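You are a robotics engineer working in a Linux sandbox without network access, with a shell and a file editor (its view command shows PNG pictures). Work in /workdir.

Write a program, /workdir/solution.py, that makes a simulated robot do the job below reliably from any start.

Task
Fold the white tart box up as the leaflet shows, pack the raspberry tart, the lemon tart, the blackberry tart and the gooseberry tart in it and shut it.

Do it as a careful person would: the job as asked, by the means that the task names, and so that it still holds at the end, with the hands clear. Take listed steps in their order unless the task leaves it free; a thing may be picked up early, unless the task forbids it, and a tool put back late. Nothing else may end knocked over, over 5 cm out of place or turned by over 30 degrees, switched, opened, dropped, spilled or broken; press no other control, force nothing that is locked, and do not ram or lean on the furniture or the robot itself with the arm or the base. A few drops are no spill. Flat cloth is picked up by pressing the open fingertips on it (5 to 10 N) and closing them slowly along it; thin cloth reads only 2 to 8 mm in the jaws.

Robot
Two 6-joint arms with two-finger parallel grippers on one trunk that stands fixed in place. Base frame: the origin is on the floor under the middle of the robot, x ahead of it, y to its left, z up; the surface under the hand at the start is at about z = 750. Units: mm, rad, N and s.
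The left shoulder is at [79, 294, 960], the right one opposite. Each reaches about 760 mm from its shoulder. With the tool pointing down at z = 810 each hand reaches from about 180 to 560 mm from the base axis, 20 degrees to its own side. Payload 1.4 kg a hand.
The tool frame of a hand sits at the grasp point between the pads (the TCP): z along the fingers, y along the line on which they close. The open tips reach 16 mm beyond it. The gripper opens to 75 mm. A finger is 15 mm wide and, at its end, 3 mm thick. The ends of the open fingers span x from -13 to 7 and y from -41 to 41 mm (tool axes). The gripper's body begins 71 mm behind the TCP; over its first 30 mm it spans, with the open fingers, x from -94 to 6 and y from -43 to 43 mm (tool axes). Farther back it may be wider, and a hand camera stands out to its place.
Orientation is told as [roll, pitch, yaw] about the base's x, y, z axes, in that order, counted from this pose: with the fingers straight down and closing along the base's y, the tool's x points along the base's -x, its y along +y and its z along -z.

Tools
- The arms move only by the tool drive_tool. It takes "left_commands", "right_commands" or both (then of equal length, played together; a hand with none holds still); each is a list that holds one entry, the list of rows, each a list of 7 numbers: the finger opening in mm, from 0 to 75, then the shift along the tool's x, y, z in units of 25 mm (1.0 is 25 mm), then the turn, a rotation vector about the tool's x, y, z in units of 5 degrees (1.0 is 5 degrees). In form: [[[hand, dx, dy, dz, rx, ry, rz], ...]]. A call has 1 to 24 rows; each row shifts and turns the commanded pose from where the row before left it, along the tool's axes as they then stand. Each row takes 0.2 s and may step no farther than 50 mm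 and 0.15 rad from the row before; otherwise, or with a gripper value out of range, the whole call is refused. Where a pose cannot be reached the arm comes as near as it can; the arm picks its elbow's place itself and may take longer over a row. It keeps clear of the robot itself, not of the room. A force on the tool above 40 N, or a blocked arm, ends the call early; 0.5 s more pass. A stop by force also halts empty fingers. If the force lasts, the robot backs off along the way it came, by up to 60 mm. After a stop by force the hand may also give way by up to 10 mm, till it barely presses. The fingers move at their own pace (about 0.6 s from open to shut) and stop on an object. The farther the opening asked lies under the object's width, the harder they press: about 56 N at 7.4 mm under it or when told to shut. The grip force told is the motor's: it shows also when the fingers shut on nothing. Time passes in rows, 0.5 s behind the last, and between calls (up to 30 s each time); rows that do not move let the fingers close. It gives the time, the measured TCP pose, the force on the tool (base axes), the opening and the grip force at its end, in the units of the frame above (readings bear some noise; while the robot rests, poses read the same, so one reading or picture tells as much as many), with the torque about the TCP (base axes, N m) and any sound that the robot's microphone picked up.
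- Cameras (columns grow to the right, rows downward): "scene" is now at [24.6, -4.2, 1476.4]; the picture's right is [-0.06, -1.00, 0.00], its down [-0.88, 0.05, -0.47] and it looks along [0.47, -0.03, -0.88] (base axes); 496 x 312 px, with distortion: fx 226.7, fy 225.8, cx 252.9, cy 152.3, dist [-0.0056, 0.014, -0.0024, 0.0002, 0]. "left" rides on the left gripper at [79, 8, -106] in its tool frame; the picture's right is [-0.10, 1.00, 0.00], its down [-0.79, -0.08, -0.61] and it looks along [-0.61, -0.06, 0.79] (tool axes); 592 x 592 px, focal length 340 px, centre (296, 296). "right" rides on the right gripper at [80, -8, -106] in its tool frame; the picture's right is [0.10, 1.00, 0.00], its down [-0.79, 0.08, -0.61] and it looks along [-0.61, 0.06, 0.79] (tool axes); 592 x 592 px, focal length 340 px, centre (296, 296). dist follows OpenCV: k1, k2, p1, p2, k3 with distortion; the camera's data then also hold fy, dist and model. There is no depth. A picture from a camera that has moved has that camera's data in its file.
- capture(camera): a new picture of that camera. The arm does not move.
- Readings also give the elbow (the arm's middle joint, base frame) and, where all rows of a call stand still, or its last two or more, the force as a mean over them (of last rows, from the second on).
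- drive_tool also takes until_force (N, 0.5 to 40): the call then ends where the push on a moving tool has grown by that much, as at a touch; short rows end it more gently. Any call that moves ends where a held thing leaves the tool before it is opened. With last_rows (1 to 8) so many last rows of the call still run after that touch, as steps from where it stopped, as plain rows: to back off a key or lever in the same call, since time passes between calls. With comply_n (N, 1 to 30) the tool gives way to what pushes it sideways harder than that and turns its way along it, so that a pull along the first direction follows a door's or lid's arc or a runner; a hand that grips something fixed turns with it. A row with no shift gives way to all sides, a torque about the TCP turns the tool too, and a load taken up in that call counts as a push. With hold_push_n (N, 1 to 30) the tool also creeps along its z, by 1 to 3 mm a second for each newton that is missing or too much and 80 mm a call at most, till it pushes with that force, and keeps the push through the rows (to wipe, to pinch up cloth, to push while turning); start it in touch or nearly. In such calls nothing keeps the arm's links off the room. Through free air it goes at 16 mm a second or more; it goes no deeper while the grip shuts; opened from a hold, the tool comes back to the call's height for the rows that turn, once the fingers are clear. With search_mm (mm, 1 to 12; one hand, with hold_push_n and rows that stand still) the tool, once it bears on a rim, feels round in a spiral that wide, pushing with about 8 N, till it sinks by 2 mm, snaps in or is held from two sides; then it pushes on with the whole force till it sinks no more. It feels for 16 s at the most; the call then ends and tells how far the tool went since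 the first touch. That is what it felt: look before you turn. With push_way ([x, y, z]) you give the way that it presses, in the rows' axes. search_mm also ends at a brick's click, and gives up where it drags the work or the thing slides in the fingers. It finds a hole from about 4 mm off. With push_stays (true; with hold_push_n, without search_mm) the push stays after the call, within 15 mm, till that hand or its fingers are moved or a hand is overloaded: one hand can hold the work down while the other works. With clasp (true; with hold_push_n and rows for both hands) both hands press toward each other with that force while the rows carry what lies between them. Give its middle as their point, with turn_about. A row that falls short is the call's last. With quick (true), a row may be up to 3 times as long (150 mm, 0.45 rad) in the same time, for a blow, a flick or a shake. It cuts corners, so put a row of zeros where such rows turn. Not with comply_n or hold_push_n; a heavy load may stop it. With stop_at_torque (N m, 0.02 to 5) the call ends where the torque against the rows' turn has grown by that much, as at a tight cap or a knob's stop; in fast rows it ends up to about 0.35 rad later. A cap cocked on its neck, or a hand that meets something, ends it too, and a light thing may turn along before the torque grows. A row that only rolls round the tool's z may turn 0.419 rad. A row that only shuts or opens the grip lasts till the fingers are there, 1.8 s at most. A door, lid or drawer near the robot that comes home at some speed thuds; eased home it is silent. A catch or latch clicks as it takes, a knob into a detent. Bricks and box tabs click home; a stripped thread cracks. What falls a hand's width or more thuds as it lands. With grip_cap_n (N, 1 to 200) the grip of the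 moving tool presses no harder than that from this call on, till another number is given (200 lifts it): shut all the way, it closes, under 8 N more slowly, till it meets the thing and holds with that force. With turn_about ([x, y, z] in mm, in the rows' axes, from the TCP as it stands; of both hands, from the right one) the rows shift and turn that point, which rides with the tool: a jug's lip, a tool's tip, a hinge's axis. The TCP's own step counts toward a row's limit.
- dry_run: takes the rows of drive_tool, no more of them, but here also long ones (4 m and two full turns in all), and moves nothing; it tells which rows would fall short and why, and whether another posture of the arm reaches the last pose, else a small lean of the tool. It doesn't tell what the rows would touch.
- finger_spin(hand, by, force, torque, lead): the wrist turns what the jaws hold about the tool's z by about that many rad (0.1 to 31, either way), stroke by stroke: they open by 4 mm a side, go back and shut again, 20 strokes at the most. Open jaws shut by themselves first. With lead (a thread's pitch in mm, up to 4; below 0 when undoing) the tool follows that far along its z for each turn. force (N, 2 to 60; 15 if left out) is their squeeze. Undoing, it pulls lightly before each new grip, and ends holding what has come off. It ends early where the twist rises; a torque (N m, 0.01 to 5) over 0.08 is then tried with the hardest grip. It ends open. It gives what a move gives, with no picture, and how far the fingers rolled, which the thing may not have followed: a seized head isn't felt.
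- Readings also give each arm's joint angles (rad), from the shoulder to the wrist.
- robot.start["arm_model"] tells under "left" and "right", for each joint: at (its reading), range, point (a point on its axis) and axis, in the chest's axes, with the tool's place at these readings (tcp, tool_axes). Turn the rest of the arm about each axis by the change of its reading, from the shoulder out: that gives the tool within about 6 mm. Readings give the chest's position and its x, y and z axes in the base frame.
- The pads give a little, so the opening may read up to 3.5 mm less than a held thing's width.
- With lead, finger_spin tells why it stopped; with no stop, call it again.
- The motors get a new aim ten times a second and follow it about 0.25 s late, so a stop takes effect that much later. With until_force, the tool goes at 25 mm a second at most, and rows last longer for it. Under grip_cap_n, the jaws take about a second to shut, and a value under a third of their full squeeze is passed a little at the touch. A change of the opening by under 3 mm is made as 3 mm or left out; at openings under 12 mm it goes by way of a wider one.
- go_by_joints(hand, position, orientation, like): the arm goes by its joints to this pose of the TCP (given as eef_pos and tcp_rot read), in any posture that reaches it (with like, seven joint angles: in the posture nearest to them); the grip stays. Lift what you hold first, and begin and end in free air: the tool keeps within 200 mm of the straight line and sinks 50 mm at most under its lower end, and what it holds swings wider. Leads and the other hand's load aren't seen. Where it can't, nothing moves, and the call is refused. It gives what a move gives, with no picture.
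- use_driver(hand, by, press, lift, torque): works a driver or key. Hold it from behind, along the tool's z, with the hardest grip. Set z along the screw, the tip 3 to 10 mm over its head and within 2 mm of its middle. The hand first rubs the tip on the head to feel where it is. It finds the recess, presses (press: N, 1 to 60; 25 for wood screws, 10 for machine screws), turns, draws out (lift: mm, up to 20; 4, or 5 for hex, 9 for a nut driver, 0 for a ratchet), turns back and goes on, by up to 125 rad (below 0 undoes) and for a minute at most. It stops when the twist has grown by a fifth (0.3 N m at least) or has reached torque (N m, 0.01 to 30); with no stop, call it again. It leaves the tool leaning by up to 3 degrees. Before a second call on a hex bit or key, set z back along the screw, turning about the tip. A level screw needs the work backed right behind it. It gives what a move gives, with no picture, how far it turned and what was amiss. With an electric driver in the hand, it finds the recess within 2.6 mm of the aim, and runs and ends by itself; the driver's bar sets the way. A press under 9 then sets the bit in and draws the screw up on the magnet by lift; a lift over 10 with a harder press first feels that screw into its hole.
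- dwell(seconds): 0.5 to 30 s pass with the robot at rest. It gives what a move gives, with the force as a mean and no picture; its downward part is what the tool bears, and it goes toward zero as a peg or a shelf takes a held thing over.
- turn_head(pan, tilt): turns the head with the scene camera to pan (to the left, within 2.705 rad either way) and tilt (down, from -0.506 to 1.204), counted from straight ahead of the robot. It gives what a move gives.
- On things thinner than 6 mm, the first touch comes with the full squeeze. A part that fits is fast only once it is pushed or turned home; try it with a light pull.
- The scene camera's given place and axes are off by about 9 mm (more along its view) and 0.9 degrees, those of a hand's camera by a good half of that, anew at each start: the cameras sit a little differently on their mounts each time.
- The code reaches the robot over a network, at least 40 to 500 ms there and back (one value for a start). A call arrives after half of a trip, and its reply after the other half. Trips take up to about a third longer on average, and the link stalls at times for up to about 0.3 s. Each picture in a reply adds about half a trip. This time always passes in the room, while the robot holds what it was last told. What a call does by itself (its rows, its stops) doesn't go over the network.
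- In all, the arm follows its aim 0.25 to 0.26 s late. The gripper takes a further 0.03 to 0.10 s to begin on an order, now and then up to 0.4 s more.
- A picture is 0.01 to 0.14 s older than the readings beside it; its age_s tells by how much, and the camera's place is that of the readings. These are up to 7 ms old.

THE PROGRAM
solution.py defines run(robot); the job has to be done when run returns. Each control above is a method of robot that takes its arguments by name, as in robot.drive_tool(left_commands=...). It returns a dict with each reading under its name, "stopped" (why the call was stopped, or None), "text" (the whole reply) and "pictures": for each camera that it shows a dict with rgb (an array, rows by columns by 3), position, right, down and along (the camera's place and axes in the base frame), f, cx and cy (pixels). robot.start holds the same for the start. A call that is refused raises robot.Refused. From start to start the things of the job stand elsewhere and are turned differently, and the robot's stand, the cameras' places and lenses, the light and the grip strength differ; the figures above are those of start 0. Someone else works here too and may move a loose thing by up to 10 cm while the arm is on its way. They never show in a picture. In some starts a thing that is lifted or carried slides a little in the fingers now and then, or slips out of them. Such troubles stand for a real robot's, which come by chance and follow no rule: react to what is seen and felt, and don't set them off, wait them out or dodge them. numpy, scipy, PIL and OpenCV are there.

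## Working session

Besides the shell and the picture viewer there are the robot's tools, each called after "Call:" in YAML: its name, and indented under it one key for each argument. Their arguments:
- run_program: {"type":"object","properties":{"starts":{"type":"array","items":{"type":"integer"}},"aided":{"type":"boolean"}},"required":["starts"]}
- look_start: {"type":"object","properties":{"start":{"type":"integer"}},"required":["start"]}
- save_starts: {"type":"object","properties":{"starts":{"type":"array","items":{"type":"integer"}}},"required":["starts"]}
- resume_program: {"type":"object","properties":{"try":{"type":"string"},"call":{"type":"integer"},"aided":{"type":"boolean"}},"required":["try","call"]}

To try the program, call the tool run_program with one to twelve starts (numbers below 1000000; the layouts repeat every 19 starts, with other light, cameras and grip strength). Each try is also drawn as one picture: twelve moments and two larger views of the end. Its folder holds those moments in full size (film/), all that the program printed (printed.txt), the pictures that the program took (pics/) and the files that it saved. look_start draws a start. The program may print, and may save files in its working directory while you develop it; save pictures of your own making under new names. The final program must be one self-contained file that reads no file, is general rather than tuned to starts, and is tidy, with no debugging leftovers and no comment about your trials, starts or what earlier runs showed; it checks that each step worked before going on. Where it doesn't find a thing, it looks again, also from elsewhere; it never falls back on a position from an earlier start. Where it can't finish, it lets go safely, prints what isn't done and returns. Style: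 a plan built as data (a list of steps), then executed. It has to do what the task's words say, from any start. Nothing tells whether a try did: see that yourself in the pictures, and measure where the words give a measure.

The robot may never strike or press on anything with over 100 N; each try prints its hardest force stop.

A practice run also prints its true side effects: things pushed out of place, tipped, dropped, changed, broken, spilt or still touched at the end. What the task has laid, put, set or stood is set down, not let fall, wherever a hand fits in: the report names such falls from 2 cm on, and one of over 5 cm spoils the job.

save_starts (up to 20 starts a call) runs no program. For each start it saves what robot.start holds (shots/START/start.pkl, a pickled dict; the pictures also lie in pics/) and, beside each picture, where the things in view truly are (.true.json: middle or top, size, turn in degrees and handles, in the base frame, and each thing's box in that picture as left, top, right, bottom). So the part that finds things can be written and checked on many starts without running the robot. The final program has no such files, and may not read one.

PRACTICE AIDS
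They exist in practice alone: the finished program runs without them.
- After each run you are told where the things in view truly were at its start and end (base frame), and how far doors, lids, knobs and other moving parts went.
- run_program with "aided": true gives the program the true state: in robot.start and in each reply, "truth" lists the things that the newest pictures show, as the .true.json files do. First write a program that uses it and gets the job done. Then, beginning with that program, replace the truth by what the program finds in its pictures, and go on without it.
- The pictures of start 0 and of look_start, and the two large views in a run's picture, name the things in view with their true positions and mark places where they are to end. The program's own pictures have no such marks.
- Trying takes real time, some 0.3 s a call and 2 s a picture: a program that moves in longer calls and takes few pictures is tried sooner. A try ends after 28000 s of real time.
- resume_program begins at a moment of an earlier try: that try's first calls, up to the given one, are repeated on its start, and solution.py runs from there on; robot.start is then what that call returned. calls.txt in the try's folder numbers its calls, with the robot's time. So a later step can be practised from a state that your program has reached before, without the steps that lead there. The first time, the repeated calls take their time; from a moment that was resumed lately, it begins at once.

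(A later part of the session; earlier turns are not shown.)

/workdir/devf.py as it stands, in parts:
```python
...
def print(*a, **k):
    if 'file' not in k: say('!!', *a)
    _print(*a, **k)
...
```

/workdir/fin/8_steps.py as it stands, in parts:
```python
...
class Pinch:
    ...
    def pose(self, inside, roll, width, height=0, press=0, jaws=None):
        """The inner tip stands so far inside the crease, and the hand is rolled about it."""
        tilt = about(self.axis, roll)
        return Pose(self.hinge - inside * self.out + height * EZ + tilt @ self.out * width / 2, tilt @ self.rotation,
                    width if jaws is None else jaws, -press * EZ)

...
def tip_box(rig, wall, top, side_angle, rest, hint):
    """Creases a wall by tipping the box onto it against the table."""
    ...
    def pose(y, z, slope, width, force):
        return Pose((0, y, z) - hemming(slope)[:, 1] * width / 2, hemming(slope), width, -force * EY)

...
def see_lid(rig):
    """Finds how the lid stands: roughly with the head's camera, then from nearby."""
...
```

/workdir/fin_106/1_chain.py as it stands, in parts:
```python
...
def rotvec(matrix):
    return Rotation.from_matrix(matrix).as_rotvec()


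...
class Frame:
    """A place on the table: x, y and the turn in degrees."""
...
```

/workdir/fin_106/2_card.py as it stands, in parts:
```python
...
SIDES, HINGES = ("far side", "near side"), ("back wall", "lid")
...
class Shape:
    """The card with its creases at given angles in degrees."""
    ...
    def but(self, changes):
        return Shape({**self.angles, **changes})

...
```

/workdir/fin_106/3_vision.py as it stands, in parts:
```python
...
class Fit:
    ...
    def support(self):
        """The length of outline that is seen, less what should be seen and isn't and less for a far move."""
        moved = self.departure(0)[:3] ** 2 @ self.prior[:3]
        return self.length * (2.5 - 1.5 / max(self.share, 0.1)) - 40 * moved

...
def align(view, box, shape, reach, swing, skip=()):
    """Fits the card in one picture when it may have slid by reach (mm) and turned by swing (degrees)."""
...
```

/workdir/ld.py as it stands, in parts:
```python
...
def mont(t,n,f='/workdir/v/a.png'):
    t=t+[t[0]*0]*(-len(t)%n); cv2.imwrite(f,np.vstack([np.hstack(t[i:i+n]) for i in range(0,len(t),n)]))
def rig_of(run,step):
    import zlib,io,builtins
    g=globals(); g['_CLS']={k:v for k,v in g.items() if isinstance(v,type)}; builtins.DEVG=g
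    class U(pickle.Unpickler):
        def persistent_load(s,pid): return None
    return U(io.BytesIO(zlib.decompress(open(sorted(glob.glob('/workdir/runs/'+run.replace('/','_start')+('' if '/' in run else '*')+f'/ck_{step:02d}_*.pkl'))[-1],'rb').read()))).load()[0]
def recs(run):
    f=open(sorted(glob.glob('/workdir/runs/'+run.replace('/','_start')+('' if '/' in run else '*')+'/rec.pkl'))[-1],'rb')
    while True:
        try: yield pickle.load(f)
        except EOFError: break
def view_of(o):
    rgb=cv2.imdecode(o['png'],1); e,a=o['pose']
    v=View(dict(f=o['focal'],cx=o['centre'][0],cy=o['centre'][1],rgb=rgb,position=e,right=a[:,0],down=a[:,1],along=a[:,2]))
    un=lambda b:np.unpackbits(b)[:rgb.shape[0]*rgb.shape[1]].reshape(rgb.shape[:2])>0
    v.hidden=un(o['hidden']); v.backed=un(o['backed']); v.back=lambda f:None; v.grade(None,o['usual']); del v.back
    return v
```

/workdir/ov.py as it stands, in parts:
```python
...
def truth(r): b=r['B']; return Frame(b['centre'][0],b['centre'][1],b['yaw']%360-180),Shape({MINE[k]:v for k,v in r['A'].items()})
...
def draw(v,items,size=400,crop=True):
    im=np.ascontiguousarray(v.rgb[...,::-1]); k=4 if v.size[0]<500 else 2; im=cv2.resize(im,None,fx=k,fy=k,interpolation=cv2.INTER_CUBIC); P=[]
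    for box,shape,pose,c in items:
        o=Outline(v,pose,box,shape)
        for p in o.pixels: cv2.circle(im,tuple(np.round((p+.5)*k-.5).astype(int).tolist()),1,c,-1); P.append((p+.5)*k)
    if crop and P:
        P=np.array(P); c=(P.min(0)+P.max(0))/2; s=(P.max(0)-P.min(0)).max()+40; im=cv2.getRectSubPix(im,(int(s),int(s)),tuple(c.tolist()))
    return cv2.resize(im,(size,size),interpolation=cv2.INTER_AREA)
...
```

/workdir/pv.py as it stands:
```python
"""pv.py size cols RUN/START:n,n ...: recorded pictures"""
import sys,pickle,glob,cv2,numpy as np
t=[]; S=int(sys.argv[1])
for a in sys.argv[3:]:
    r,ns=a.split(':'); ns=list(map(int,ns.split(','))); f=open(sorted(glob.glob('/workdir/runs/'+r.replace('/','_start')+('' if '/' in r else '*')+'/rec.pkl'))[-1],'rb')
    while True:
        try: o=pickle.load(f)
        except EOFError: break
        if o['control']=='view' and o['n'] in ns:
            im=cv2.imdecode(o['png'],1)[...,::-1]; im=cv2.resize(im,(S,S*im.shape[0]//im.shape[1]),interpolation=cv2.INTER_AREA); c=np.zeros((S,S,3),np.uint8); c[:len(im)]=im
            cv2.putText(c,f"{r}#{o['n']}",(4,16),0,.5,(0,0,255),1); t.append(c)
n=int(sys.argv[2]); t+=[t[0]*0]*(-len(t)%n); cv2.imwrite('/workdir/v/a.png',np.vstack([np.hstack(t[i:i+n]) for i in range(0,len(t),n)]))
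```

View /workdir/runs/107_start9/film.png

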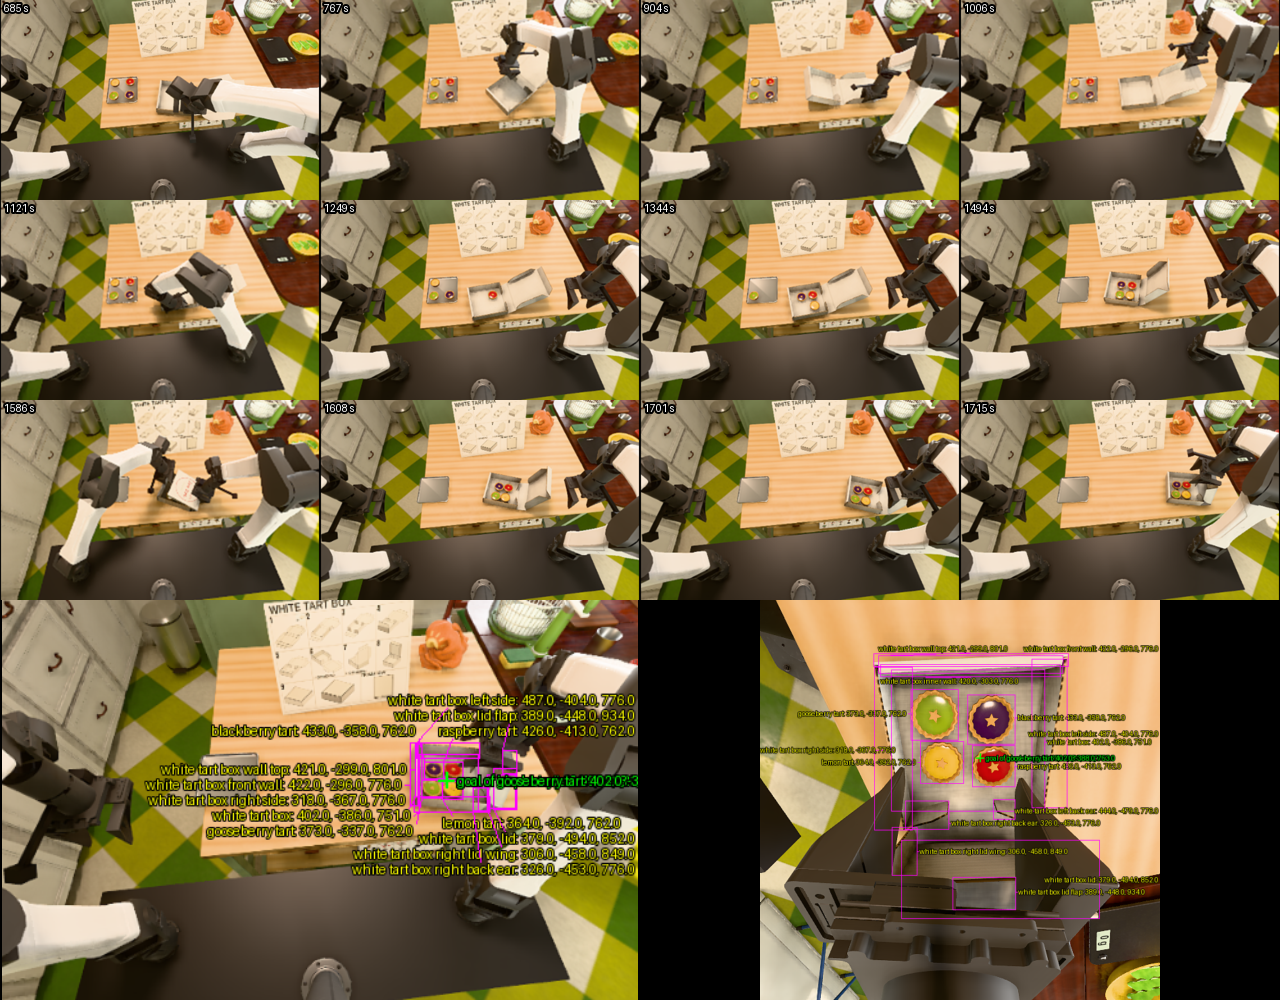

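```bash
cd /workdir; ./N 107 317 357 | cut -c1-150;  ./N 107 523 566 | cut -c1-150
```

```text
#317 r g[-74,-215,146] e[4,0,2] w75 G0 F[0,1,-2] B[411,-124,-3] BW34 FBe88 FFe90 FS92 FW90 FWg67 IW98 NBe87 NFe90 NS91 NW65 WT81
= #318 hand r25 share0.95 len828 moved[-2,3,0] err[7,18,1] cam[0,0,0]
#319 r g[-74,-216,95] e[0,0,0] w75 G0 F[0,0,3]
#320 r g[-74,-240,3] e[-2,-2,0] w74 G0 F[-4,2,11] B[410,-138,-3]z799 BW31
#321 r g[-74,-240,3] e[-1,-1,0] w74 G0 F[-7,5,25]
#323 r g[-47,-240,4] e[-17,-1,2] w22 G8 F[-1,3,20] B[411,-137,-3]z799 NW101
#324 dwell
#325 r g[-69,-240,15] e[-13,2,4] w69 G0 F[-1,0,15] B[414,-137,-3]z799 NW69
#326 r g[-74,-216,145] e[3,-1,1] w74 G0 F[0,-1,-2] B[414,-124,-2] BW30 LID-2
#327 r g[-27,-229,125] e[0,-2,0] w74 G0 F[-5,2,-1]
= #328 hand r45 share0.96 len808 moved[3,-1,1] err[7,16,1] cam[0,0,1] BW=29/30 NW=74/69
* best_place [421,-108,-1]->[421,-108,-1] hint(400, -110, -10) worth[20] space80
* choose right comfort20 cost0 near wing al0 lean0 f1
#330 r g[-74,-221,136] e[0,-1,-2] w74 G0 F[1,-1,2]
= #331 hand r25 share1.00 len344 moved[-4,0,1] err[3,16,2] cam[0,0,3]
#332 r g[-74,-220,87] e[-1,-1,0] w74 G0 F[0,1,2]
#333 r g[-74,-240,3] e[-3,1,1] w74 G0 F[-4,1,12] B[414,-137,-2]z797
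#334 r g[-74,-240,3] e[-3,2,1] w74 G0 F[-5,-3,26]
#336 r g[-47,-240,4] e[-19,1,4] w23 G9 F[0,-2,22] B[414,-136,-2]z797 NW106
#337 dwell NW105
#338 r g[-69,-240,15] e[-16,0,6] w69 G0 F[-1,-1,16] B[415,-136,-2]z797 NW72
#339 r g[-74,-220,137] e[2,-3,0] w74 G0 F[1,-1,-3] B[415,-124,-2]
#341 r g[-27,-230,124] e[0,-3,-1] w74 G0 F[-2,0,0]
= #342 hand r45 share0.92 len764 moved[5,2,0] err[7,18,2] cam[0,0,1] BW=29/30 NW=78/72
* best_place [422,-106,0]->[422,-106,0] hint(400, -110, -10) worth[19] space80
* choose right comfort19 cost0 near wing al0 lean0 f1
#344 r g[-74,-221,136] e[-1,-2,-1] w74 G0 F[0,0,3]
= #345 hand r25 share0.98 len328 moved[-6,-1,1] err[1,16,3] cam[0,0,3]
#346 r g[-74,-221,87] e[0,-2,-1] w74 G0 F[-1,1,3]
#347 r g[-74,-221,87] e[1,-1,-1] w74 G0 F[1,0,1]
#348 r g[-74,-240,3] e[-2,2,2] w74 G0 F[0,0,7] B[415,-136,-2]z797
#349 r g[-74,-240,3] e[-2,2,2] w74 G0 F[-3,0,22]
#351 r g[-47,-240,4] e[-7,2,4] w25 G12 F[2,-2,26] NW162
#352 dwell NW164
#353 r g[-69,-240,15] e[-4,1,4] w68 G0 F[1,-2,23] NW98
#354 r g[-74,-221,137] e[2,-1,-2] w74 G0 F[0,0,-2] B[415,-124,-2]
#356 r g[-27,-230,124] e[-2,-2,1] w74 G0 F[-5,1,0] B[415,-125,0]
= #357 hand r45 share0.96 len776 moved[6,0,2] err[7,17,1] cam[0,0,0] BW=29/30 NW=102/98
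== 11 press the far wing in #357 t962 B[415,-125,1]
* best_place [422,-108,2]->[422,-108,2] hint(400, -110, -10) worth[20] space75
* choose right comfort24 cost0 far wing al0 lean0 f1
#523 l g[-51,0,162] e[1,0,-4] w75 G0 F[0,0,-2] B[359,-63,5] BW34 FBe88 FFe90 FL52 FS92 FW90 FWg101 IW98 NBe88 NFe90 NS90 NW98 WT81
= #524 hand r45 share1.00 len900 moved[1,4,-1] err[7,11,2] cam[0,0,2]
* choose left comfort23 cost0 z[0,0,-100] x[87,50,0] at[3,2,142]
#525 l g[3,2,142] e[-1,2,-4] w75 G0 F[0,3,-2]
* spot_tarts r[30,-37]/[32,-39,12] l[-35,-33]/[-33,-35,12] b[29,25]/[31,23,12] g[-36,24]/[-34,22,12]
== 20 shut the lid #526 t1395
#527 l g[-84,464,180] e[-1,0,-3] w75 G0 F[4,0,1]
#529 r g[-94,-129,142] e[-3,-8,-2] w75 G0 F[2,0,2] B[376,-6,4] BW32
= #530 hand r45 share0.94 len1288 moved[-4,67,-2] err[4,14,1] cam[0,-1,3] WT=74/81 BW=33/32 LID=-2/-1
* see_lid [33,-2,57] NW99
* best_place [380,8,5]->[410,-155,-16] hint(410, -130, 0) worth[19,17,20,20] space17
* choose right comfort51 cost0 near side al0 lean0 f-1
#531 r g[-87,0,91] e[0,-2,2] w56 G0 F[-3,-4,0] B[414,50,-3] BW31 NW98
= #532 hand r25 share0.97 len244 moved[30,-2,-5] err[-4,-44,4] cam[-1,0,0] WT=74/81
#533 r g[-87,0,36] e[1,-3,1] w56 G0 F[-2,-1,2]
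#534 r g[-87,0,36] e[2,-3,-1] w2 G53 F[0,0,0] B[409,52,-2] NS89
#535 r g[-85,-136,36] e[1,-3,-1] w2 G53 F[3,4,-3] B[420,-109,-17]
#536 r g[-87,0,36] e[1,-3,-2] w2 G54 F[3,5,-3] B[420,-110,-17]
#537 r g[-88,0,91] e[4,-2,-2] w39 G0 F[1,0,-2]
= #538 hand r40 share0.75 len348 moved[3,-1,1] err[-7,-46,2] cam[0,0,-1] WT=74/81
* choose left comfort67 cost3 z[26,-41,-88] x[-97,-11,-23] at[0,60,115]
* beside right comfort9 cost0 z[42,53,-73] x[-64,75,17] at[0,16,109] gap34
* beside left comfort18 cost0 z[0,-62,-79] x[0,-79,62] at[0,96,34] gap96
* beside right comfort67 cost0 z[0,42,-91] x[0,-91,-42] at[0,-97,38] gap82
#539 r g[-115,-282,180] e[0,-4,-2] w74 G0 F[3,-1,2]
#540 l g[0,111,64] e[-1,1,-4] w50 G0 F[-6,1,2]
= #541 hand r15 share0.93 len168 moved[0,2,-1] err[-7,-44,2] cam[0,0,1] WT=74/81
#542 l g[0,96,34] e[2,-6,18] w50 G0 F[-3,6,12] B[418,-125,-17] IW93 WT86
! travel gap right -3
#543 r g[-21,-318,98] e[0,-1,-5] w0 G38 F[-1,3,2] FW91 IW91 WT88
#546 r g[0,-24,168] e[1,-5,-2] w0 G39 F[-1,-2,2] FL53 IW90 LID9 WT89
#547 r g[0,-3,132] e[1,-2,-2] w0 G38 F[0,-2,4] LID28
#548 r g[0,16,109] e[2,-1,2] w0 G38 F[0,-1,4] B[418,-126,-17] BW90 LID46
#549 l g[0,141,54] e[3,-5,-1] w50 G0 F[7,0,-2] B[431,-82,-17] BW82 FW89 LID31 NBe89
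#550 l g[0,75,160] e[0,0,0] w45 G0 F[-9,3,0] B[437,-54,-15] BW72 FBe89 LID22 NBe88
#551 l g[0,75,87] e[0,1,-2] w45 G0 F[0,0,2]
#552 r g[0,-14,139] e[5,-2,-1] w0 G38 F[0,0,-4] BW60
#553 r g[0,-132,68] e[2,-2,-2] w49 G0 F[-4,1,0] B[438,-54,-14] BW45 FBe88 LID19
#554 r g[0,-97,38] e[2,-2,-2] w49 G0 F[-5,-1,1] BW50
#555 l g[0,68,87] e[2,-6,2] w45 G0 F[-6,3,2]
#556 l g[0,61,87] e[3,-8,3] w45 G0 F[-7,4,0]
#557 l g[0,55,87] e[2,-10,3] w45 G0 F[-8,5,0]
#558 l g[0,57,68] e[1,-1,-2] w45 G0 F[0,-1,2]
#559 r g[0,-132,68] e[2,-2,-3] w49 G0 F[0,0,-3] BW44
#560 l g[0,60,115] e[2,0,-5] w45 G0 F[1,-1,-4]
#561 l g[-322,487,180] e[-1,-1,-4] w75 G0 F[2,1,0] BW45
#562 r g[-112,-285,180] e[2,-3,-3] w74 G0 F[0,1,-2] BW44
#564 r g[0,-126,172] e[-3,-8,4] w74 G0 F[0,0,7] B[437,-54,-14] FL59 LID90
= #565 hand r45 share0.88 len492 moved[-32,6,-5] err[-10,2,1] cam[0,0,-3] FW=83/89 WT=74/89 IW=101/90 BW=46/0 LID=24/90
* see_lid [46,24,58]
#566 r g[-113,-384,180] e[-1,-4,-1] w74 G0 F[0,1,1] BW17 FL57 LID40
```

```bash
cd /workdir
./N 107 358 398 | grep -E '^#' | cut -c1-110 | grep -E ',(3|4|15)\] e|dwell'; sed -n '/^def align/,$p' fin/3_vision.py | sed -n 1,75p
```

```text
#361 r g[74,-240,3] e[0,-2,1] w74 G0 F[0,0,2] B[416,-137,4]z795
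#362 r g[74,-240,3] e[2,-1,0] w74 G0 F[4,1,17] B[416,-138,4]z797
#364 r g[47,-240,4] e[11,2,1] w23 G3 F[-2,1,14] B[412,-135,1]z797 FWg100
#365 dwell
#366 r g[69,-240,15] e[4,3,1] w69 G0 F[-1,0,10] B[406,-135,1]z797 FWg70
#374 r g[74,-240,3] e[-2,-1,1] w72 G0 F[-2,1,4] B[406,-135,1]z796
#375 r g[74,-240,3] e[-2,0,2] w72 G0 F[3,-1,21] B[406,-135,1]z797
#377 r g[47,-240,4] e[20,-1,3] w23 G5 F[0,0,14] FWg101
#378 dwell
#379 r g[69,-240,15] e[8,-3,3] w69 G0 F[0,1,14] B[402,-135,0]z797 FWg75
#389 r g[74,-240,3] e[-4,1,1] w75 G0 F[-1,1,5] B[402,-135,0]z796 BW29
#390 r g[74,-240,3] e[-3,1,2] w74 G0 F[0,-1,23]
#392 r g[47,-240,4] e[6,2,3] w23 G5 F[-3,-1,20] FWg168
#393 dwell FWg170
#394 r g[69,-240,15] e[4,2,3] w68 G0 F[-1,0,18] FWg101
def align(view, box, shape, reach, swing, skip=()):
    """Fits the card in one picture when it may have slid by reach (mm) and turned by swing (degrees)."""
    slack, outline = [reach, reach, swing], Outline(view, view.pose, box, shape, skip)
    if len(outline.points) < 10:
        return Fit(view, box, shape, slack, skip=skip)
    scale = np.percentile(outline.scale, 75)
    step = max(min(reach / 8, 14), 2 / scale)
    some = slice(None, None, len(outline.points) // 100 + 1)
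    outward = np.c_[outline.across, np.zeros(len(outline.across))] @ view.pose[1].T @ box.rotation
    outward *= (0.8 * step * scale / outline.scale)[:, None]
    pairs = np.array([outline.points - outward, outline.points + outward])[:, some]
    pivot = np.average(outline.points, 0, outline.scale ** 2) * [1, 1, 0]
    smooth = cv2.GaussianBlur(np.clip(view.tone, 0.2, 0.7), (0, 0), 0.4 * step * scale)
    smooth[view.hidden] = smooth[[0, -1]] = smooth[:, [0, -1]] = np.nan
    shifts = np.array([(x, y, 0) for x, y in product(spread_of(reach, step), repeat=2)])
    places, scores = [], []
    for yaw in box.values[2] + spread_of(swing, step / 2.8):
        origins = box.world(pivot) + shifts - about(EZ, yaw) @ pivot
        inner, outer = view.at(smooth, view.project((pairs @ about(EZ, yaw).T)[:, None] + origins[:, None]))
        scores.append(np.nan_to_num(inner - outer) @ outline.weight[some])
        places.append(np.c_[origins[:, :2], np.full(len(origins), yaw)])
    places, scores = np.concatenate(places), np.concatenate(scores)
    fits = [Fit(view, box, shape, slack, skip=skip).refine(8, 5, 3, 2, 2)]
    while len(fits) < 5 and not (len(fits) > 1 and reach < 50 and fits[-1].share > 0.85):
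        best = places[scores.argmax()]
        scores[np.linalg.norm((places - best) * [1, 1, 2.8], axis=1) < 2.5 * step] = -np.inf
        fits.append(Fit(view, box, shape, slack, skip=skip))
        fits[-1].box = Frame(*best)
        fits[-1].refine(2 * step, 1.2 * step, 0.7 * step, 2, 2)
    return max(fits, key=Fit.support)


def locate(view, box, shape, reach, swing, unsure):
    """Fits the card in a picture; unsure gives the range of angles for creases that may be anywhere."""
    if 4 < shape["back wall"] < 75:
        unsure = {"back wall": (shape["back wall"] - 15, shape["back wall"] + 12)} | unsure
    loose = {name: 2.5 for name, panel in PANELS.items() if panel.parent and (shape[name] or shape[panel.parent])}
    loose |= {"lid": 5.0} if "back wall" in unsure else {}
    loose |= dict.fromkeys(unsure, 8.0)
    skip = {kin for name in unsure for kin in family(name)}
    rough = max((align(view, box, shape, reach, swing, left_out) for left_out in [(), skip][:1 + bool(skip)]),
                key=Fit.support)

    def attempt(guess, start):
        fit = Fit(view, box, guess, [reach, reach, swing], loose)
        fit.box, fit.pose = start.box, start.pose
        return fit.refine(7, 5, 3, 2, 2)

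    def merit(fit):
        return fit.support() - 3 * sum(min(abs(fit.shape[name] - shape[name]), 30) for name in unsure)

    best = attempt(shape, rough)
    for name, (low, high) in unsure.items():
        angles = rough.likely(best.shape, name, np.arange(low, high + 1, 4.0))
        guesses = [best.shape.but({name: angle}) for angle in angles if abs(angle - best.shape[name]) > 3]
        best = max([best] + [attempt(guess, rough) for guess in guesses], key=merit)
        if best.share < 0.85 and len(family(name)) > 1:
            guesses = [best.shape.but({name: angle}) for angle in np.arange(low, high + 1, 6.0)]
            best = max([best] + [attempt(guess, align(view, box, guess, reach, swing)) for guess in guesses], key=merit)
    tones = view.tone[view.bright_part(best.box, best.shape, best.pose) & ~view.hidden & ~view.dark]
    if best.share < 0.7 or best.length < 160 or (tones > 0.45).sum() < 0.55 * len(tones):
        raise Trouble("the box is not where it should be")
    return best


def ambiguity(view, box, shape, unsure):
    """How easily the creases' angles may be taken for quite other ones in this view."""
    own, total = view.silhouette(box, shape), 0.0
    pixel = (np.linalg.norm(box.origin - view.pose[0]) / view.focal) ** 2
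    for name, (low, high) in unsure.items():
        others = [view.silhouette(box, shape.but({name: angle})) for angle in np.arange(low, high + 1, 12)
                  if abs(angle - shape[name]) > 15]
        areas = [((other != own) & view.backed & ~view.hidden).sum() * pixel for other in others]
        total += 1500 / (min(areas, default=np.inf) + 200)
    return total
```

```bash
cd /workdir; cat > w2.py <<'E'
from ld import *
rig=rig_of('107',20)
R={(o['n'],o['control']):o for o in recs('107') if 525<=o['n']<=533}
for k in R: print(k)
o=R[528,'view']; view=view_of(o)
loose=min(rig.shape['flap'],58)
states = [(30, 0, loose), (35, 25, loose), (50, 45, loose), (70, 45, loose), (86, 50, loose), (86, 68, loose),(87, 83, 100), (88, 92, 92)]
print(rig.box.values)
for s in states:
    f=align(view,rig.box,rig.shape.but(dict(zip((*HINGES,'flap'),s))),70,20)
    print(s,f.box.values,[round(f.shape[k]) for k in (*HINGES,'flap','near wing','far wing')],round(f.support()),round(f.share,2),f.length)
o=R[530,'view']; print(o['box'],{k:round(v) for k,v in o['angles'].items()})
o=R[532,'view']; print(o['box'],{k:round(v) for k,v in o['angles'].items()})
E
python3 w2.py; python3 pv.py 420 3 107:528,530,532
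```

```text
(525, 'drive_tool')
(526, 'capture')
(526, 'view')
(527, 'drive_tool')
(528, 'capture')
(528, 'view')
(529, 'drive_tool')
(530, 'capture')
(530, 'view')
(530, 'locate')
(531, 'drive_tool')
(532, 'capture')
(532, 'view')
(532, 'locate')
(533, 'drive_tool')
[366.2 -51.6   6.6]
(30, 0, 56.31311589392008) [384.  -58.4   7.5] [30, 0, 56, 98, 103] 1997 0.97 2096.0
(35, 25, 56.31311589392008) [374.5 -54.8   7.5] [35, 25, 56, 98, 103] 517 0.72 1280.0
(50, 45, 56.31311589392008) [374.5 -53.8   7.5] [50, 45, 56, 98, 103] 399 0.7 1144.0
(70, 45, 56.31311589392008) [371.5 -55.4   7.8] [70, 45, 56, 98, 103] 746 0.85 1028.0
(86, 50, 56.31311589392008) [366.6 -53.4   7.6] [86, 50, 56, 98, 103] -312 0.52 864.0
(86, 68, 56.31311589392008) [339.9 -51.7  25.3] [86, 68, 56, 98, 103] 217 0.69 804.0
(87, 83, 100) [357.1 -52.5  14.6] [87, 83, 100, 98, 103] 289 0.69 872.0
(88, 92, 92) [375.6 -54.    7.7] [88, 92, 92, 98, 103] 753 0.78 1324.0
[384.  -58.4   7.5] {'base': 0, 'front wall': 85, 'wall top': 75, 'inner wall': 101, 'back wall': 30, 'lid': 0, 'flap': 56, 'far side': 95, 'far front ear': 90, 'far back ear': 89, 'far wing': 103, 'near side': 90, 'near front ear': 89, 'near back ear': 88, 'near wing': 98}
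[380.    8.3   5.4] {'base': 0, 'front wall': 84, 'wall top': 74, 'inner wall': 101, 'back wall': 33, 'lid': -2, 'flap': 57, 'far side': 97, 'far front ear': 90, 'far back ear': 88, 'far wing': 104, 'near side': 89, 'near front ear': 89, 'near back ear': 87, 'near wing': 98}
```

```bash
cd /workdir; cat ov.py | head -30; python3 ov.py 107 528 && sed -n '/^class View/,/^def align/p' fin/3_vision.py
```

```text
"""ov.py RUN n,n,.. [size]: recorded views with the true card (green) and the refitted one (red)"""
exec(open('/workdir/rm.py').read().split("if __name__")[0])
MINE = {'NS': 'near side', 'FS': 'far side', 'NFe': 'near front ear', 'FFe': 'far front ear', 'NBe': 'near back ear', 'FBe': 'far back ear', 'FW': 'front wall', 'WT': 'wall top', 'IW': 'inner wall', 'BW': 'back wall', 'LID': 'lid', 'NW': 'near wing', 'FWg': 'far wing', 'FL': 'flap'}
def truth(r): b=r['B']; return Frame(b['centre'][0],b['centre'][1],b['yaw']%360-180),Shape({MINE[k]:v for k,v in r['A'].items()})
def cases(run):
    R=recs(run); L={r['n']:r['args'] for r in R if r['control']=='locate'}
    return [(r,L.get(r['n'])) for r in R if r['control']=='view']
def refit(r,args): 
    v=view_of(r); return v,locate(v,Frame(*r['box']),Shape(r['angles']),*args)
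def draw(v,items,size=400,crop=True):
    im=np.ascontiguousarray(v.rgb[...,::-1]); k=4 if v.size[0]<500 else 2; im=cv2.resize(im,None,fx=k,fy=k,interpolation=cv2.INTER_CUBIC); P=[]
    for box,shape,pose,c in items:
        o=Outline(v,pose,box,shape)
        for p in o.pixels: cv2.circle(im,tuple(np.round((p+.5)*k-.5).astype(int).tolist()),1,c,-1); P.append((p+.5)*k)
    if crop and P:
        P=np.array(P); c=(P.min(0)+P.max(0))/2; s=(P.max(0)-P.min(0)).max()+40; im=cv2.getRectSubPix(im,(int(s),int(s)),tuple(c.tolist()))
    return cv2.resize(im,(size,size),interpolation=cv2.INTER_AREA)
if sys.argv[0].endswith('ov.py'):
    ns=[int(x) for x in sys.argv[2].split(',')]; T=[]; size=int(sys.argv[3]) if len(sys.argv)>3 else 450
    for r,args in cases(sys.argv[1]):
        if r['n'] in ns:
            v=view_of(r); it=[(*truth(r),v.pose,(0,160,0))] if r['B'] else []
            try: f=refit(r,args)[1]; it.append((f.box,f.shape,f.pose,(0,0,255)))
            except Exception as e: print(r['n'],repr(e)); it.append((Frame(*r['box']),Shape(r['angles']),v.pose,(255,0,0)))
            T.append(draw(v,it,size,'full' not in sys.argv))
    mont(T,min(len(T),3 if len(T)!=4 else 2))
528 TypeError('Value after * must be an iterable, not NoneType')
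class View:
    """A picture without distortion, its camera's pose and how unsure that is (rad, mm)."""

    def __init__(self, picture):
        self.focal = float(picture["f"])
        self.centre = np.array([picture["cx"], picture["cy"]], float)
        self.rgb = np.ascontiguousarray(picture["rgb"])
        if "dist" in picture:
            lens = np.array([[self.focal, 0, self.centre[0]], [0, picture["fy"], self.centre[1]], [0, 0, 1]])
            plain = np.array([[self.focal, 0, self.centre[0]], [0, self.focal, self.centre[1]], [0, 0, 1]])
            self.rgb = cv2.undistort(self.rgb, lens, np.array(picture["dist"], float), None, plain)
        axes = np.array([picture["right"], picture["down"], picture["along"]]).T
        self.pose, self.spread = (np.array(picture["position"], float), orthonormal(axes)), np.repeat([0.02, 5.0], 3)
        self.size = np.array(self.rgb.shape[1::-1])
        light = np.log(cv2.GaussianBlur(self.rgb.astype(np.float32), (0, 0), 0.7) + 10)
        # Green and blue against red: these tell the card from the wood also in shadows.
        self.tint = light[..., 1:] - light[..., :1]
        bright = light.max(2)
        self.dark = cv2.dilate((bright < np.percentile(bright, 75) - 1.0).astype(np.uint8), np.ones((3, 3), np.uint8)) > 0
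        self.hidden, self.backed = np.zeros(self.rgb.shape[:2], bool), np.ones(self.rgb.shape[:2], bool)
        self.tone, self.wood, self.white = None, np.array([-0.22, -0.6]), np.array([-0.08, -0.2])

    def project(self, points, pose=None):
        return project(points, pose or self.pose, self.focal, self.centre)

    def at(self, image, pixels):
        """An image's values at these pixels, or at the nearest ones in it."""
        columns, rows = np.moveaxis(np.clip(pixels + 0.5, 0, self.size - 1).astype(int), -1, 0)
        return image[rows, columns]

    def shows(self, points, pose=None, border=4):
        """Whether points lie in the picture and not behind the robot."""
        pixels = self.project(points, pose)
        return ((pixels > border) & (pixels < self.size - 1 - border)).all(-1) & ~self.at(self.hidden, pixels)

    def hide(self, balls):
        """Marks what these balls cover."""
        mask, depths = self.hidden.astype(np.uint8), (balls[:, :3] - self.pose[0]) @ self.pose[1][:, 2]
        for pixel, depth, radius in zip(self.project(balls[:, :3]), depths, balls[:, 3]):
            if depth > radius + 5:
                stretch = np.hypot(1, np.linalg.norm(pixel - self.centre) / self.focal)
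                if stretch < 3:
                    size = int(self.focal * radius * stretch / np.sqrt(depth ** 2 - radius ** 2)) + 1
                    cv2.circle(mask, (int(pixel[0]), int(pixel[1])), size, 1, -1)
        self.hidden = mask > 0

    def back(self, is_wood):
        """Finds the pixels with bare table behind them."""
        pixels = np.stack(np.meshgrid(*(np.arange(3.5, count, 8) for count in self.size)), -1)
        rays = np.dstack([(pixels - self.centre) / self.focal, np.ones(pixels.shape[:2])]) @ self.pose[1].T
        wood = is_wood(self.pose[0] + rays * (TABLE - self.pose[0][2]) / np.minimum(rays[..., 2:], -1e-3))
        self.backed = cv2.resize(wood.astype(np.uint8), tuple(self.size), interpolation=cv2.INTER_NEAREST) > 0

    def grade(self, is_wood, usual=None):
        """Sets the tone: 0 for wood, 1 for card. Where one of them hardly shows, the camera's usual tints serve."""
        self.back(is_wood)
        tints = self.tint[self.backed & ~self.hidden & ~self.dark & (self.tint[..., 1] > -1.1)]
        if len(tints) > 500:
            level = np.percentile(tints[:, 1], [8, 97]).mean()
            self.wood, self.white = (np.median(tints[side * (tints[:, 1] - level) >= 0], 0) for side in (-1, 1))
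        if usual is not None and (len(tints) <= 500 or np.abs([self.wood, self.white] - usual).max() > 0.12):
            self.wood, self.white = usual
        self.tone = (self.tint[..., 1] - self.wood[1]) / max(self.white[1] - self.wood[1], 0.15)

    def bright_part(self, box, shape, pose=None):
        """The pixels that are sure to look like card."""
        shaded = shape.shaded(box.local((pose or self.pose)[0]))
        return self.silhouette(box, shape, pose) & ~self.silhouette(box, shape, pose, shaded)

    def silhouette(self, box, shape, pose=None, names=PANELS):
        """The pixels that the card covers."""
        position, rotation = pose or self.pose
        mask = np.zeros(self.hidden.shape, np.uint8)
        for faces in shape.solids(names):
            corners = [corner for face in faces for corner in in_front(box.world(face), position, rotation[:, 2])]
            if len(corners) > 2:
                pixels = np.round(self.project(np.array(corners), pose) * 4).astype(np.int32)
                cv2.fillConvexPoly(mask, cv2.convexHull(pixels), 1, shift=2)
        return mask > 0


def in_front(polygon, position, along):
    """The part of a polygon that lies before a camera."""
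    depth = (polygon - position) @ along - 15
    kept = []
    for i in range(len(polygon)):
        if depth[i - 1] * depth[i] < 0:
            kept.append(polygon[i] + (polygon[i - 1] - polygon[i]) * depth[i] / (depth[i] - depth[i - 1]))
        if depth[i] >= 0:
            kept.append(polygon[i])
    return kept


class Outline:
    """Those edge samples of the card that a camera sees against the background or against a shaded face."""

    def __init__(self, view, pose, box, shape, skip=()):
        points, out, normals = shape.edges()

        def pixels_of(shift):
            return view.project(box.world(points + shift), pose)

        pixels = pixels_of(0)
        tangent = pixels_of(np.cross(out, normals)) - pixels
        length = np.linalg.norm(tangent, axis=1) + 1e-9
        across = np.c_[-tangent[:, 1], tangent[:, 0]] / length[:, None]
        across *= np.sign(((pixels_of(out) - pixels) * across).sum(1))[:, None]
        points = points + normals * np.sign(((pixels_of(normals) - pixels) * across).sum(1))[:, None] * CARD / 2
        pixels, shaded = pixels_of(0), shape.shaded(box.local(pose[0]))
        covered, shade = view.silhouette(box, shape, pose), view.silhouette(box, shape, pose, shaded)

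        def all_in(mask, *offsets):
            return np.all([view.at(mask, pixels + offset * across) for offset in offsets], 0)

        depth = (box.world(points) - pose[0]) @ pose[1][:, 2]
        seen = view.shows(box.world(points), pose, 8) & (depth > 30) & ~np.isin(OWNERS, list(skip))
        rim = np.isin(OWNERS, shaded) & all_in(covered & ~shade, 2, 4) & all_in(shade, -2)
        seen &= rim | all_in(~covered & ~view.dark, 2, 4)
        backed, doubtful = (rim | all_in(view.backed, 3))[seen], all_in(shade, -2)[seen]
        across[rim] *= -1
        self.points, self.pixels, self.across, self.owners = points[seen], pixels[seen], across[seen], OWNERS[seen]
        self.scale, self.sure = view.focal / depth[seen], backed & ~doubtful
        self.weight = np.minimum(length[seen], 1.0) * np.where(backed, 1.0, 0.3) * np.where(doubtful, 0.6, 1.0)

    def nearest_steps(self, view, reach):
        """The strongest step from card to wood within reach (pixels) of each sample, and a weight for it."""
        offsets = np.arange(-reach - 1.5, reach + 1.51, 0.25)
        line = self.pixels[:, None] + self.across[:, None] * offsets[None, :, None]
        profile = np.maximum(map_coordinates(view.tone, [line[..., 1], line[..., 0]], order=1, mode="nearest"), -0.15)
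        steps = profile[:, :-12] - profile[:, 12:]
        best, height = steps.argmax(1), steps.max(1)
        inner = profile[np.arange(len(best)), best]
        weight = np.clip(height / 0.45, 0, 1) * (height > 0.12) * (inner > 0.25) * (best > 0) * (best < steps.shape[1] - 1)
        return self.pixels + self.across * offsets[6:-6][best][:, None], weight


class Fit:
    """The card's place and folds and the camera's pose, fitted to the card's edges in a picture.

    slack tells how unsure the place is (mm, mm, degrees), loose how unsure the named creases are (degrees).
    """

    def __init__(self, view, box, shape, slack, loose=(), skip=()):
        self.view, self.pose, self.box, self.shape = view, view.pose, box, shape
        self.loose, self.skip = dict(loose), skip
        self.first = np.r_[box.values, [shape[name] for name in self.loose]]
        self.prior = np.r_[slack, list(self.loose.values()), view.spread] ** -2.0
        self.covariance, self.share, self.length = np.diag(1 / self.prior), 0.0, 0.0

    def support(self):
        """The length of outline that is seen, less what should be seen and isn't and less for a far move."""
        moved = self.departure(0)[:3] ** 2 @ self.prior[:3]
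        return self.length * (2.5 - 1.5 / max(self.share, 0.1)) - 40 * moved

    def departure(self, change):
        """How far all unknowns have come from their first guesses."""
        own = np.r_[self.box.values, np.array([self.shape[name] for name in self.loose]) + change] - self.first
        return np.r_[own, rotvec(self.pose[1] @ self.view.pose[1].T), self.pose[0] - self.view.pose[0]]

    def motions(self, outline):
        """How each loose crease moves each sample."""
        motions = np.zeros(outline.points.shape + (len(self.loose),))
        for k, name in enumerate(self.loose):
            motions[..., k] = self.shape.motion(name, outline.points, outline.owners)
        return motions

    def misses(self, outline, found, motions, change):
        """How far the samples lie from the steps found for them, and how the unknowns move them."""
        (position, rotation), across = self.pose, outline.across
        points = self.box.world(outline.points + motions @ change)
        local = (points - position) @ rotation
        pull = np.c_[across, -(across * local[:, :2]).sum(1) / local[:, 2]] / local[:, 2:] @ rotation.T
        pull *= self.view.focal
        jac = np.c_[pull[:, :2], np.radians(np.cross(points - self.box.origin, pull)[:, 2]),
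                    np.einsum("ni,nik->nk", pull @ self.box.rotation, motions),
                    np.cross(pull, points - position), -pull]
        return ((self.view.project(points, self.pose) - found) * across).sum(1), jac

    def refine(self, *reaches):
        """Draws the outline onto the edges within ever smaller reaches (mm)."""
        for reach in reaches:
            outline = Outline(self.view, self.pose, self.box, self.shape, self.skip)
            if len(outline.points) < 10:
                self.share = self.length = 0.0
                break
            pixels = max(2.5, round(reach * np.median(outline.scale)))
            found, weight = outline.nearest_steps(self.view, pixels)
            motions, change = self.motions(outline), np.zeros(len(self.loose))
            for _ in range(3):
                miss, jac = self.misses(outline, found, motions, change)
                trust = weight * outline.weight / (4 + 4 * (miss / max(pixels / 4, 0.8, outline.scale.mean() * 0.7)) ** 2)
                self.covariance = np.linalg.inv(np.diag(self.prior) + jac.T @ (jac * trust[:, None]))
                step = -self.covariance @ (self.prior * self.departure(change) + jac.T @ (trust * miss))
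                self.box, change = Frame(*(self.box.values + step[:3])), change + step[3:-6]
                self.pose = self.pose[0] + step[-3:], turn(step[-6:-3]) @ self.pose[1]
            hits = (np.abs(miss) < 1.0 + outline.scale) & (weight > 0)
            self.length, self.share = 4.0 * hits.sum(), hits.sum() / max((hits | outline.sure).sum(), 20)
            self.shape = self.shape.but({name: self.shape[name] + more for name, more in zip(self.loose, change)})
        return self

    def foresee(self):
        """How unsure the place (mm) and creases (degrees) would stay after this picture, and the outline's length."""
        outline = Outline(self.view, self.pose, self.box, self.shape)
        jac = self.misses(outline, outline.pixels, self.motions(outline), np.zeros(len(self.loose)))[1]
        weight = outline.weight * (outline.weight > 0.3)
        information = np.diag(self.prior) + jac.T @ (jac * weight[:, None]) / 16
        return np.sqrt(np.diag(np.linalg.inv(information))[:-6]), 4 * weight.sum()

    def likely(self, shape, name, angles):
        """The three of these angles of a crease at which the card covers more card and less wood than nearby."""
        view = self.view
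        votes = np.clip((view.tone - 0.45) * 5, -1, 1) * ~(view.hidden | view.dark)
        votes = np.where(view.backed, votes, np.minimum(votes, 0))
        totals = np.array([votes[view.bright_part(self.box, shape.but({name: angle}), self.pose)].sum()
                           for angle in angles])
        peaks = np.flatnonzero((totals >= np.r_[totals[1:], -np.inf]) & (totals > np.r_[-np.inf, totals[:-1]]))
        return angles[peaks[np.argsort(-totals[peaks])[:3]]]


def spread_of(reach, step):
    return np.arange(-round(reach / step), round(reach / step) + 1) * step


def align(view, box, shape, reach, swing, skip=()):
```

```bash
cd /workdir; cat > w2.py <<'E'
from ld import *
exec(open('ov.py').read().split("if sys.argv")[0].split('\n',2)[2].replace('R=recs(run)','R=list(recs(run))'))
R={(o['n'],o['control']):o for o in recs('107') if o['n'] in (502,528,530)}
o=R[528,'view']; v=view_of(o); tb,ts=truth(o); hb=Frame(*o['box'])
f=align(v,hb,Shape(o['angles']),70,20)
print(f.pose[0]-v.pose[0],np.degrees(rotvec(f.pose[1]@v.pose[1].T)),f.box.values,hb.values,tb.values)
T=[draw(v,[(hb,ts,v.pose,(0,160,0))],600),draw(v,[(f.box,f.shape,f.pose,(0,0,255))],600)]
mont(T,2)
E
python3 w2.py
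```

```text
[-0.1  0.   3.6] [-0.6 -1.   0. ] [383.5 -59.6   6.7] [366.2 -51.6   6.6] [359. -63.   5.]
```

View /workdir/v/a.png

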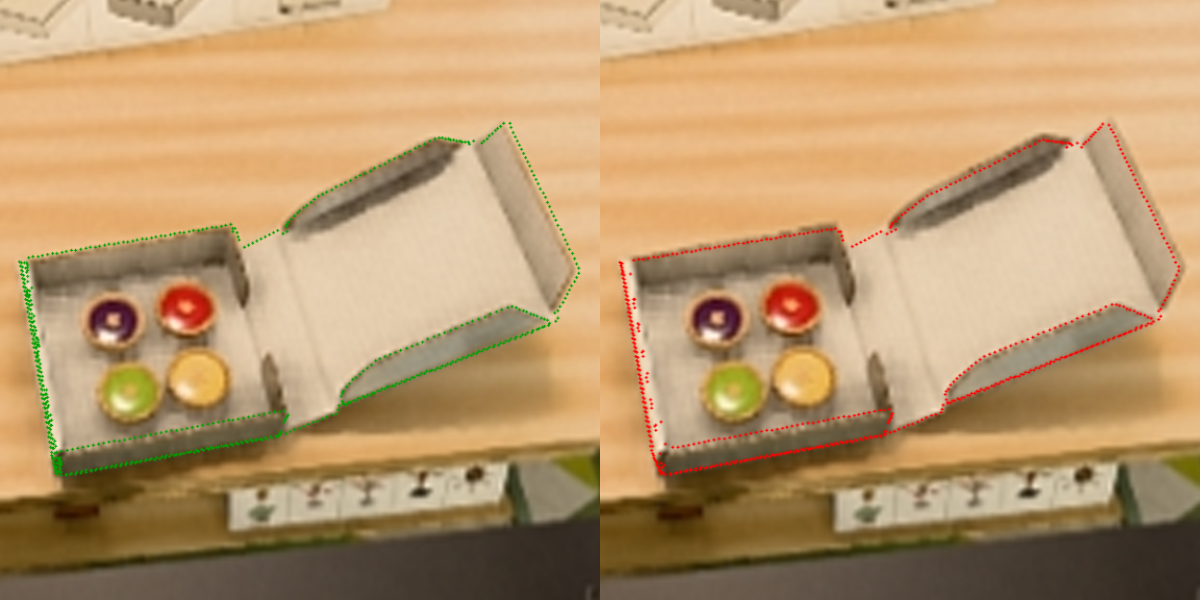

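```bash
cd /workdir; grep -c "^= " runs/095_start*/log.txt runs/10[3-7]*/log.txt; grep "^? " runs/095_start*/log.txt runs/10[3-7]*/log.txt | cut -c1-120; cat > w3.py <<'E'
import re,glob
L=[]
for f in glob.glob('runs/095_start*/log.txt')+glob.glob('runs/10[3-6]*/log.txt'):
    for l in open(f):
        m=re.match(r'= #(\d+) hand r(\d+) share([\d.]+) len(\d+)',l)
        if m and int(m[2])<=40: L.append((int(m[4]),float(m[3]),f[5:16],m[1],m[2]))
L.sort(); print(len(L),[x[0] for x in L[::8]])
E
python3 w3.py; cat fin/4_room.py | sed -n 1,75p
```

```text
runs/095_start0/log.txt:42
runs/095_start14/log.txt:68
runs/095_start3/log.txt:64
runs/095_start9/log.txt:64
runs/103_start3/log.txt:36
runs/104_start14/log.txt:28
runs/105_start9/log.txt:27
runs/106_start9/log.txt:45
runs/107_start9/log.txt:58
runs/095_start9/log.txt:? #253 locate failed r25 B[374,-190,-12] FBe87 FFe90 FS91 FW90 IW98 NBe88 NFe90 NS90 WT81
runs/095_start9/log.txt:? #395 locate failed r15 B[378,-62,38] BW32 FBe87 FFe90 FL45 FS91 FW90 FWg87 IW98 LID-2 NBe87 NF
runs/105_start9/log.txt:? #491 locate failed r20 B[270,464,-7] BW68 FBe88 FFe90 FL101 FS89 FW90 FWg77 IW98 LID55 NBe88 N
runs/105_start9/log.txt:? #495 locate failed r20 B[270,464,-7] BW68 FBe88 FFe90 FL101 FS89 FW90 FWg77 IW98 LID55 NBe88 N
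runs/105_start9/log.txt:? #536 locate failed r45 B[270,464,-7] BW68 FBe88 FFe90 FL101 FS89 FW90 FWg77 IW98 LID55 NBe88 N
runs/105_start9/log.txt:? #540 locate failed r45 B[270,464,-7] BW68 FBe88 FFe90 FL101 FS89 FW90 FWg77 IW98 LID55 NBe88 N
runs/105_start9/log.txt:? #546 locate failed r45 B[270,464,-7] BW68 FBe88 FFe90 FL101 FS89 FW90 FWg77 IW98 LID55 NBe88 N
runs/105_start9/log.txt:? #548 locate failed r45 B[270,464,-7] BW68 FBe88 FFe90 FL101 FS89 FW90 FWg77 IW98 LID55 NBe88 N
runs/105_start9/log.txt:? #561 locate failed r45 B[270,464,-7] BW68 FBe88 FFe90 FL101 FS89 FW90 FWg77 IW98 LID55 NBe88 N
runs/107_start9/log.txt:? #633 locate failed r45 B[366,-378,-21] BW17 FBe103 FFe90 FL63 FS89 FW89 FWg101 IW90 LID68 NBe1
runs/107_start9/log.txt:? #635 locate failed r45 B[366,-378,-21] BW17 FBe103 FFe90 FL63 FS89 FW89 FWg101 IW90 LID68 NBe1
196 [168, 228, 260, 292, 304, 312, 328, 340, 352, 364, 400, 424, 444, 460, 520, 560, 620, 660, 712, 756, 876, 1024, 1176, 1288, 1468]
def plan_grid(centre, reach, step, height):
    """A square of level points; the first index goes along x."""
    span = spread_of(reach, step)
    x, y = np.meshgrid(centre[0] + span, centre[1] + span, indexing="ij")
    return np.dstack([x, y, np.full(x.shape, float(height))])


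def opened(mask, size):
    return cv2.morphologyEx(mask.astype(np.uint8), cv2.MORPH_OPEN, np.ones((size, size), np.uint8)) > 0


def best_run(votes, inside):
    """The ends of that stretch round an index whose votes sum highest."""
    total = np.r_[0, np.cumsum(votes)]
    return total[:inside].argmin(), inside + total[inside:].argmax()


class Room:
    """A map of the table top and of what stands on it besides the box."""

    STEP = 5.0
    GROUND = plan_grid((400, -100), 750, STEP, TABLE)

    def __init__(self, view, box, shape):
        pixels, seen = view.project(self.GROUND), view.shows(self.GROUND, border=8)
        card = view.at(cv2.dilate(view.silhouette(box, shape).astype(np.uint8), np.ones((7, 7), np.uint8)), pixels) > 0
        green, blue = np.moveaxis(view.at(view.tint, pixels) - view.wood, -1, 0)
        contrast = view.white - view.wood
        plain = (np.abs(green - blue * contrast[0] / contrast[1]) < 0.1) & (blue > -0.45) & ~view.at(view.dark, pixels)
        wood = opened(seen & plain & (cv2.medianBlur(blue, 5) < 0.42 * contrast[1]), 4)
        votes = np.select([~seen | card, wood, plain], [0.05, 1.0, -0.25], -1.0)
        row, column = self.cells(box.origin)
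        right, left = best_run(votes[row - 20:row + 60].sum(0), column)
        front = best_run(votes[:, right:left].sum(1), row)[0]
        table = np.zeros(wood.shape, bool)
        table[front:, right:left] = True
        self.depth = (distance_transform_edt(table) - distance_transform_edt(~table)) * self.STEP
        self.things = opened(seen & ~wood & ~card & (self.depth > 15), 6)
        self.bare, self.obstacles = table & ~self.things & (self.GROUND[..., 0] < 800), []

    def sort_things(self, sheet, tarts):
        """Takes what lies about the baking sheet and the tarts as low and all else as tall; gives the sheet's middle."""
        def about_it(middle, reach):
            return self.things & (np.linalg.norm(self.GROUND[..., :2] - middle[:2], axis=-1) < reach)

        for _ in range(4):
            low = about_it(sheet, 150)
            sheet = self.GROUND[low].mean(0) if low.any() else sheet
        low = np.any([low] + [about_it(tart, 140) for tart in tarts if np.linalg.norm(tart - sheet) > 100], 0)
        self.obstacles = [(distance_transform_edt(~part) * self.STEP, TABLE + height)
                          for part, height in ((low, 25), (self.things & ~low, 280)) if part.any()]
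        return sheet

    def cells(self, points):
        cells = (points[..., :2] - self.GROUND[0, 0, :2]) / self.STEP + 0.5
        return tuple(np.moveaxis(np.clip(cells, 0, len(self.GROUND) - 1).astype(int), -1, 0))

    def is_wood(self, points):
        return self.bare[self.cells(points)]

    def gap(self, balls):
        """How far balls are from the things on the table."""
        gaps, cells = np.full(balls.shape[:-1], 200.0), self.cells(balls)
        for chart, top in self.obstacles:
            gaps = np.minimum(gaps, np.hypot(chart[cells], np.maximum(balls[..., 2] - top, 0)) - balls[..., 3])
        return gaps.min(-1)


TART_RADIUS, RIM = 26.5, 21.5
# Each filling's green and blue against red, counted from the white card's, and how far the light may change them.
FILLINGS = {"raspberry": ((-0.9, -1.0), (0.17, 0.15)), "lemon": ((-0.16, -0.8), (0.055, 0.3)),
            "blackberry": ((-0.45, -0.28), (0.14, 0.16)), "gooseberry": ((0.06, -0.85), (0.055, 0.25))}
Disc = namedtuple("Disc", "contrast middle tint")
```

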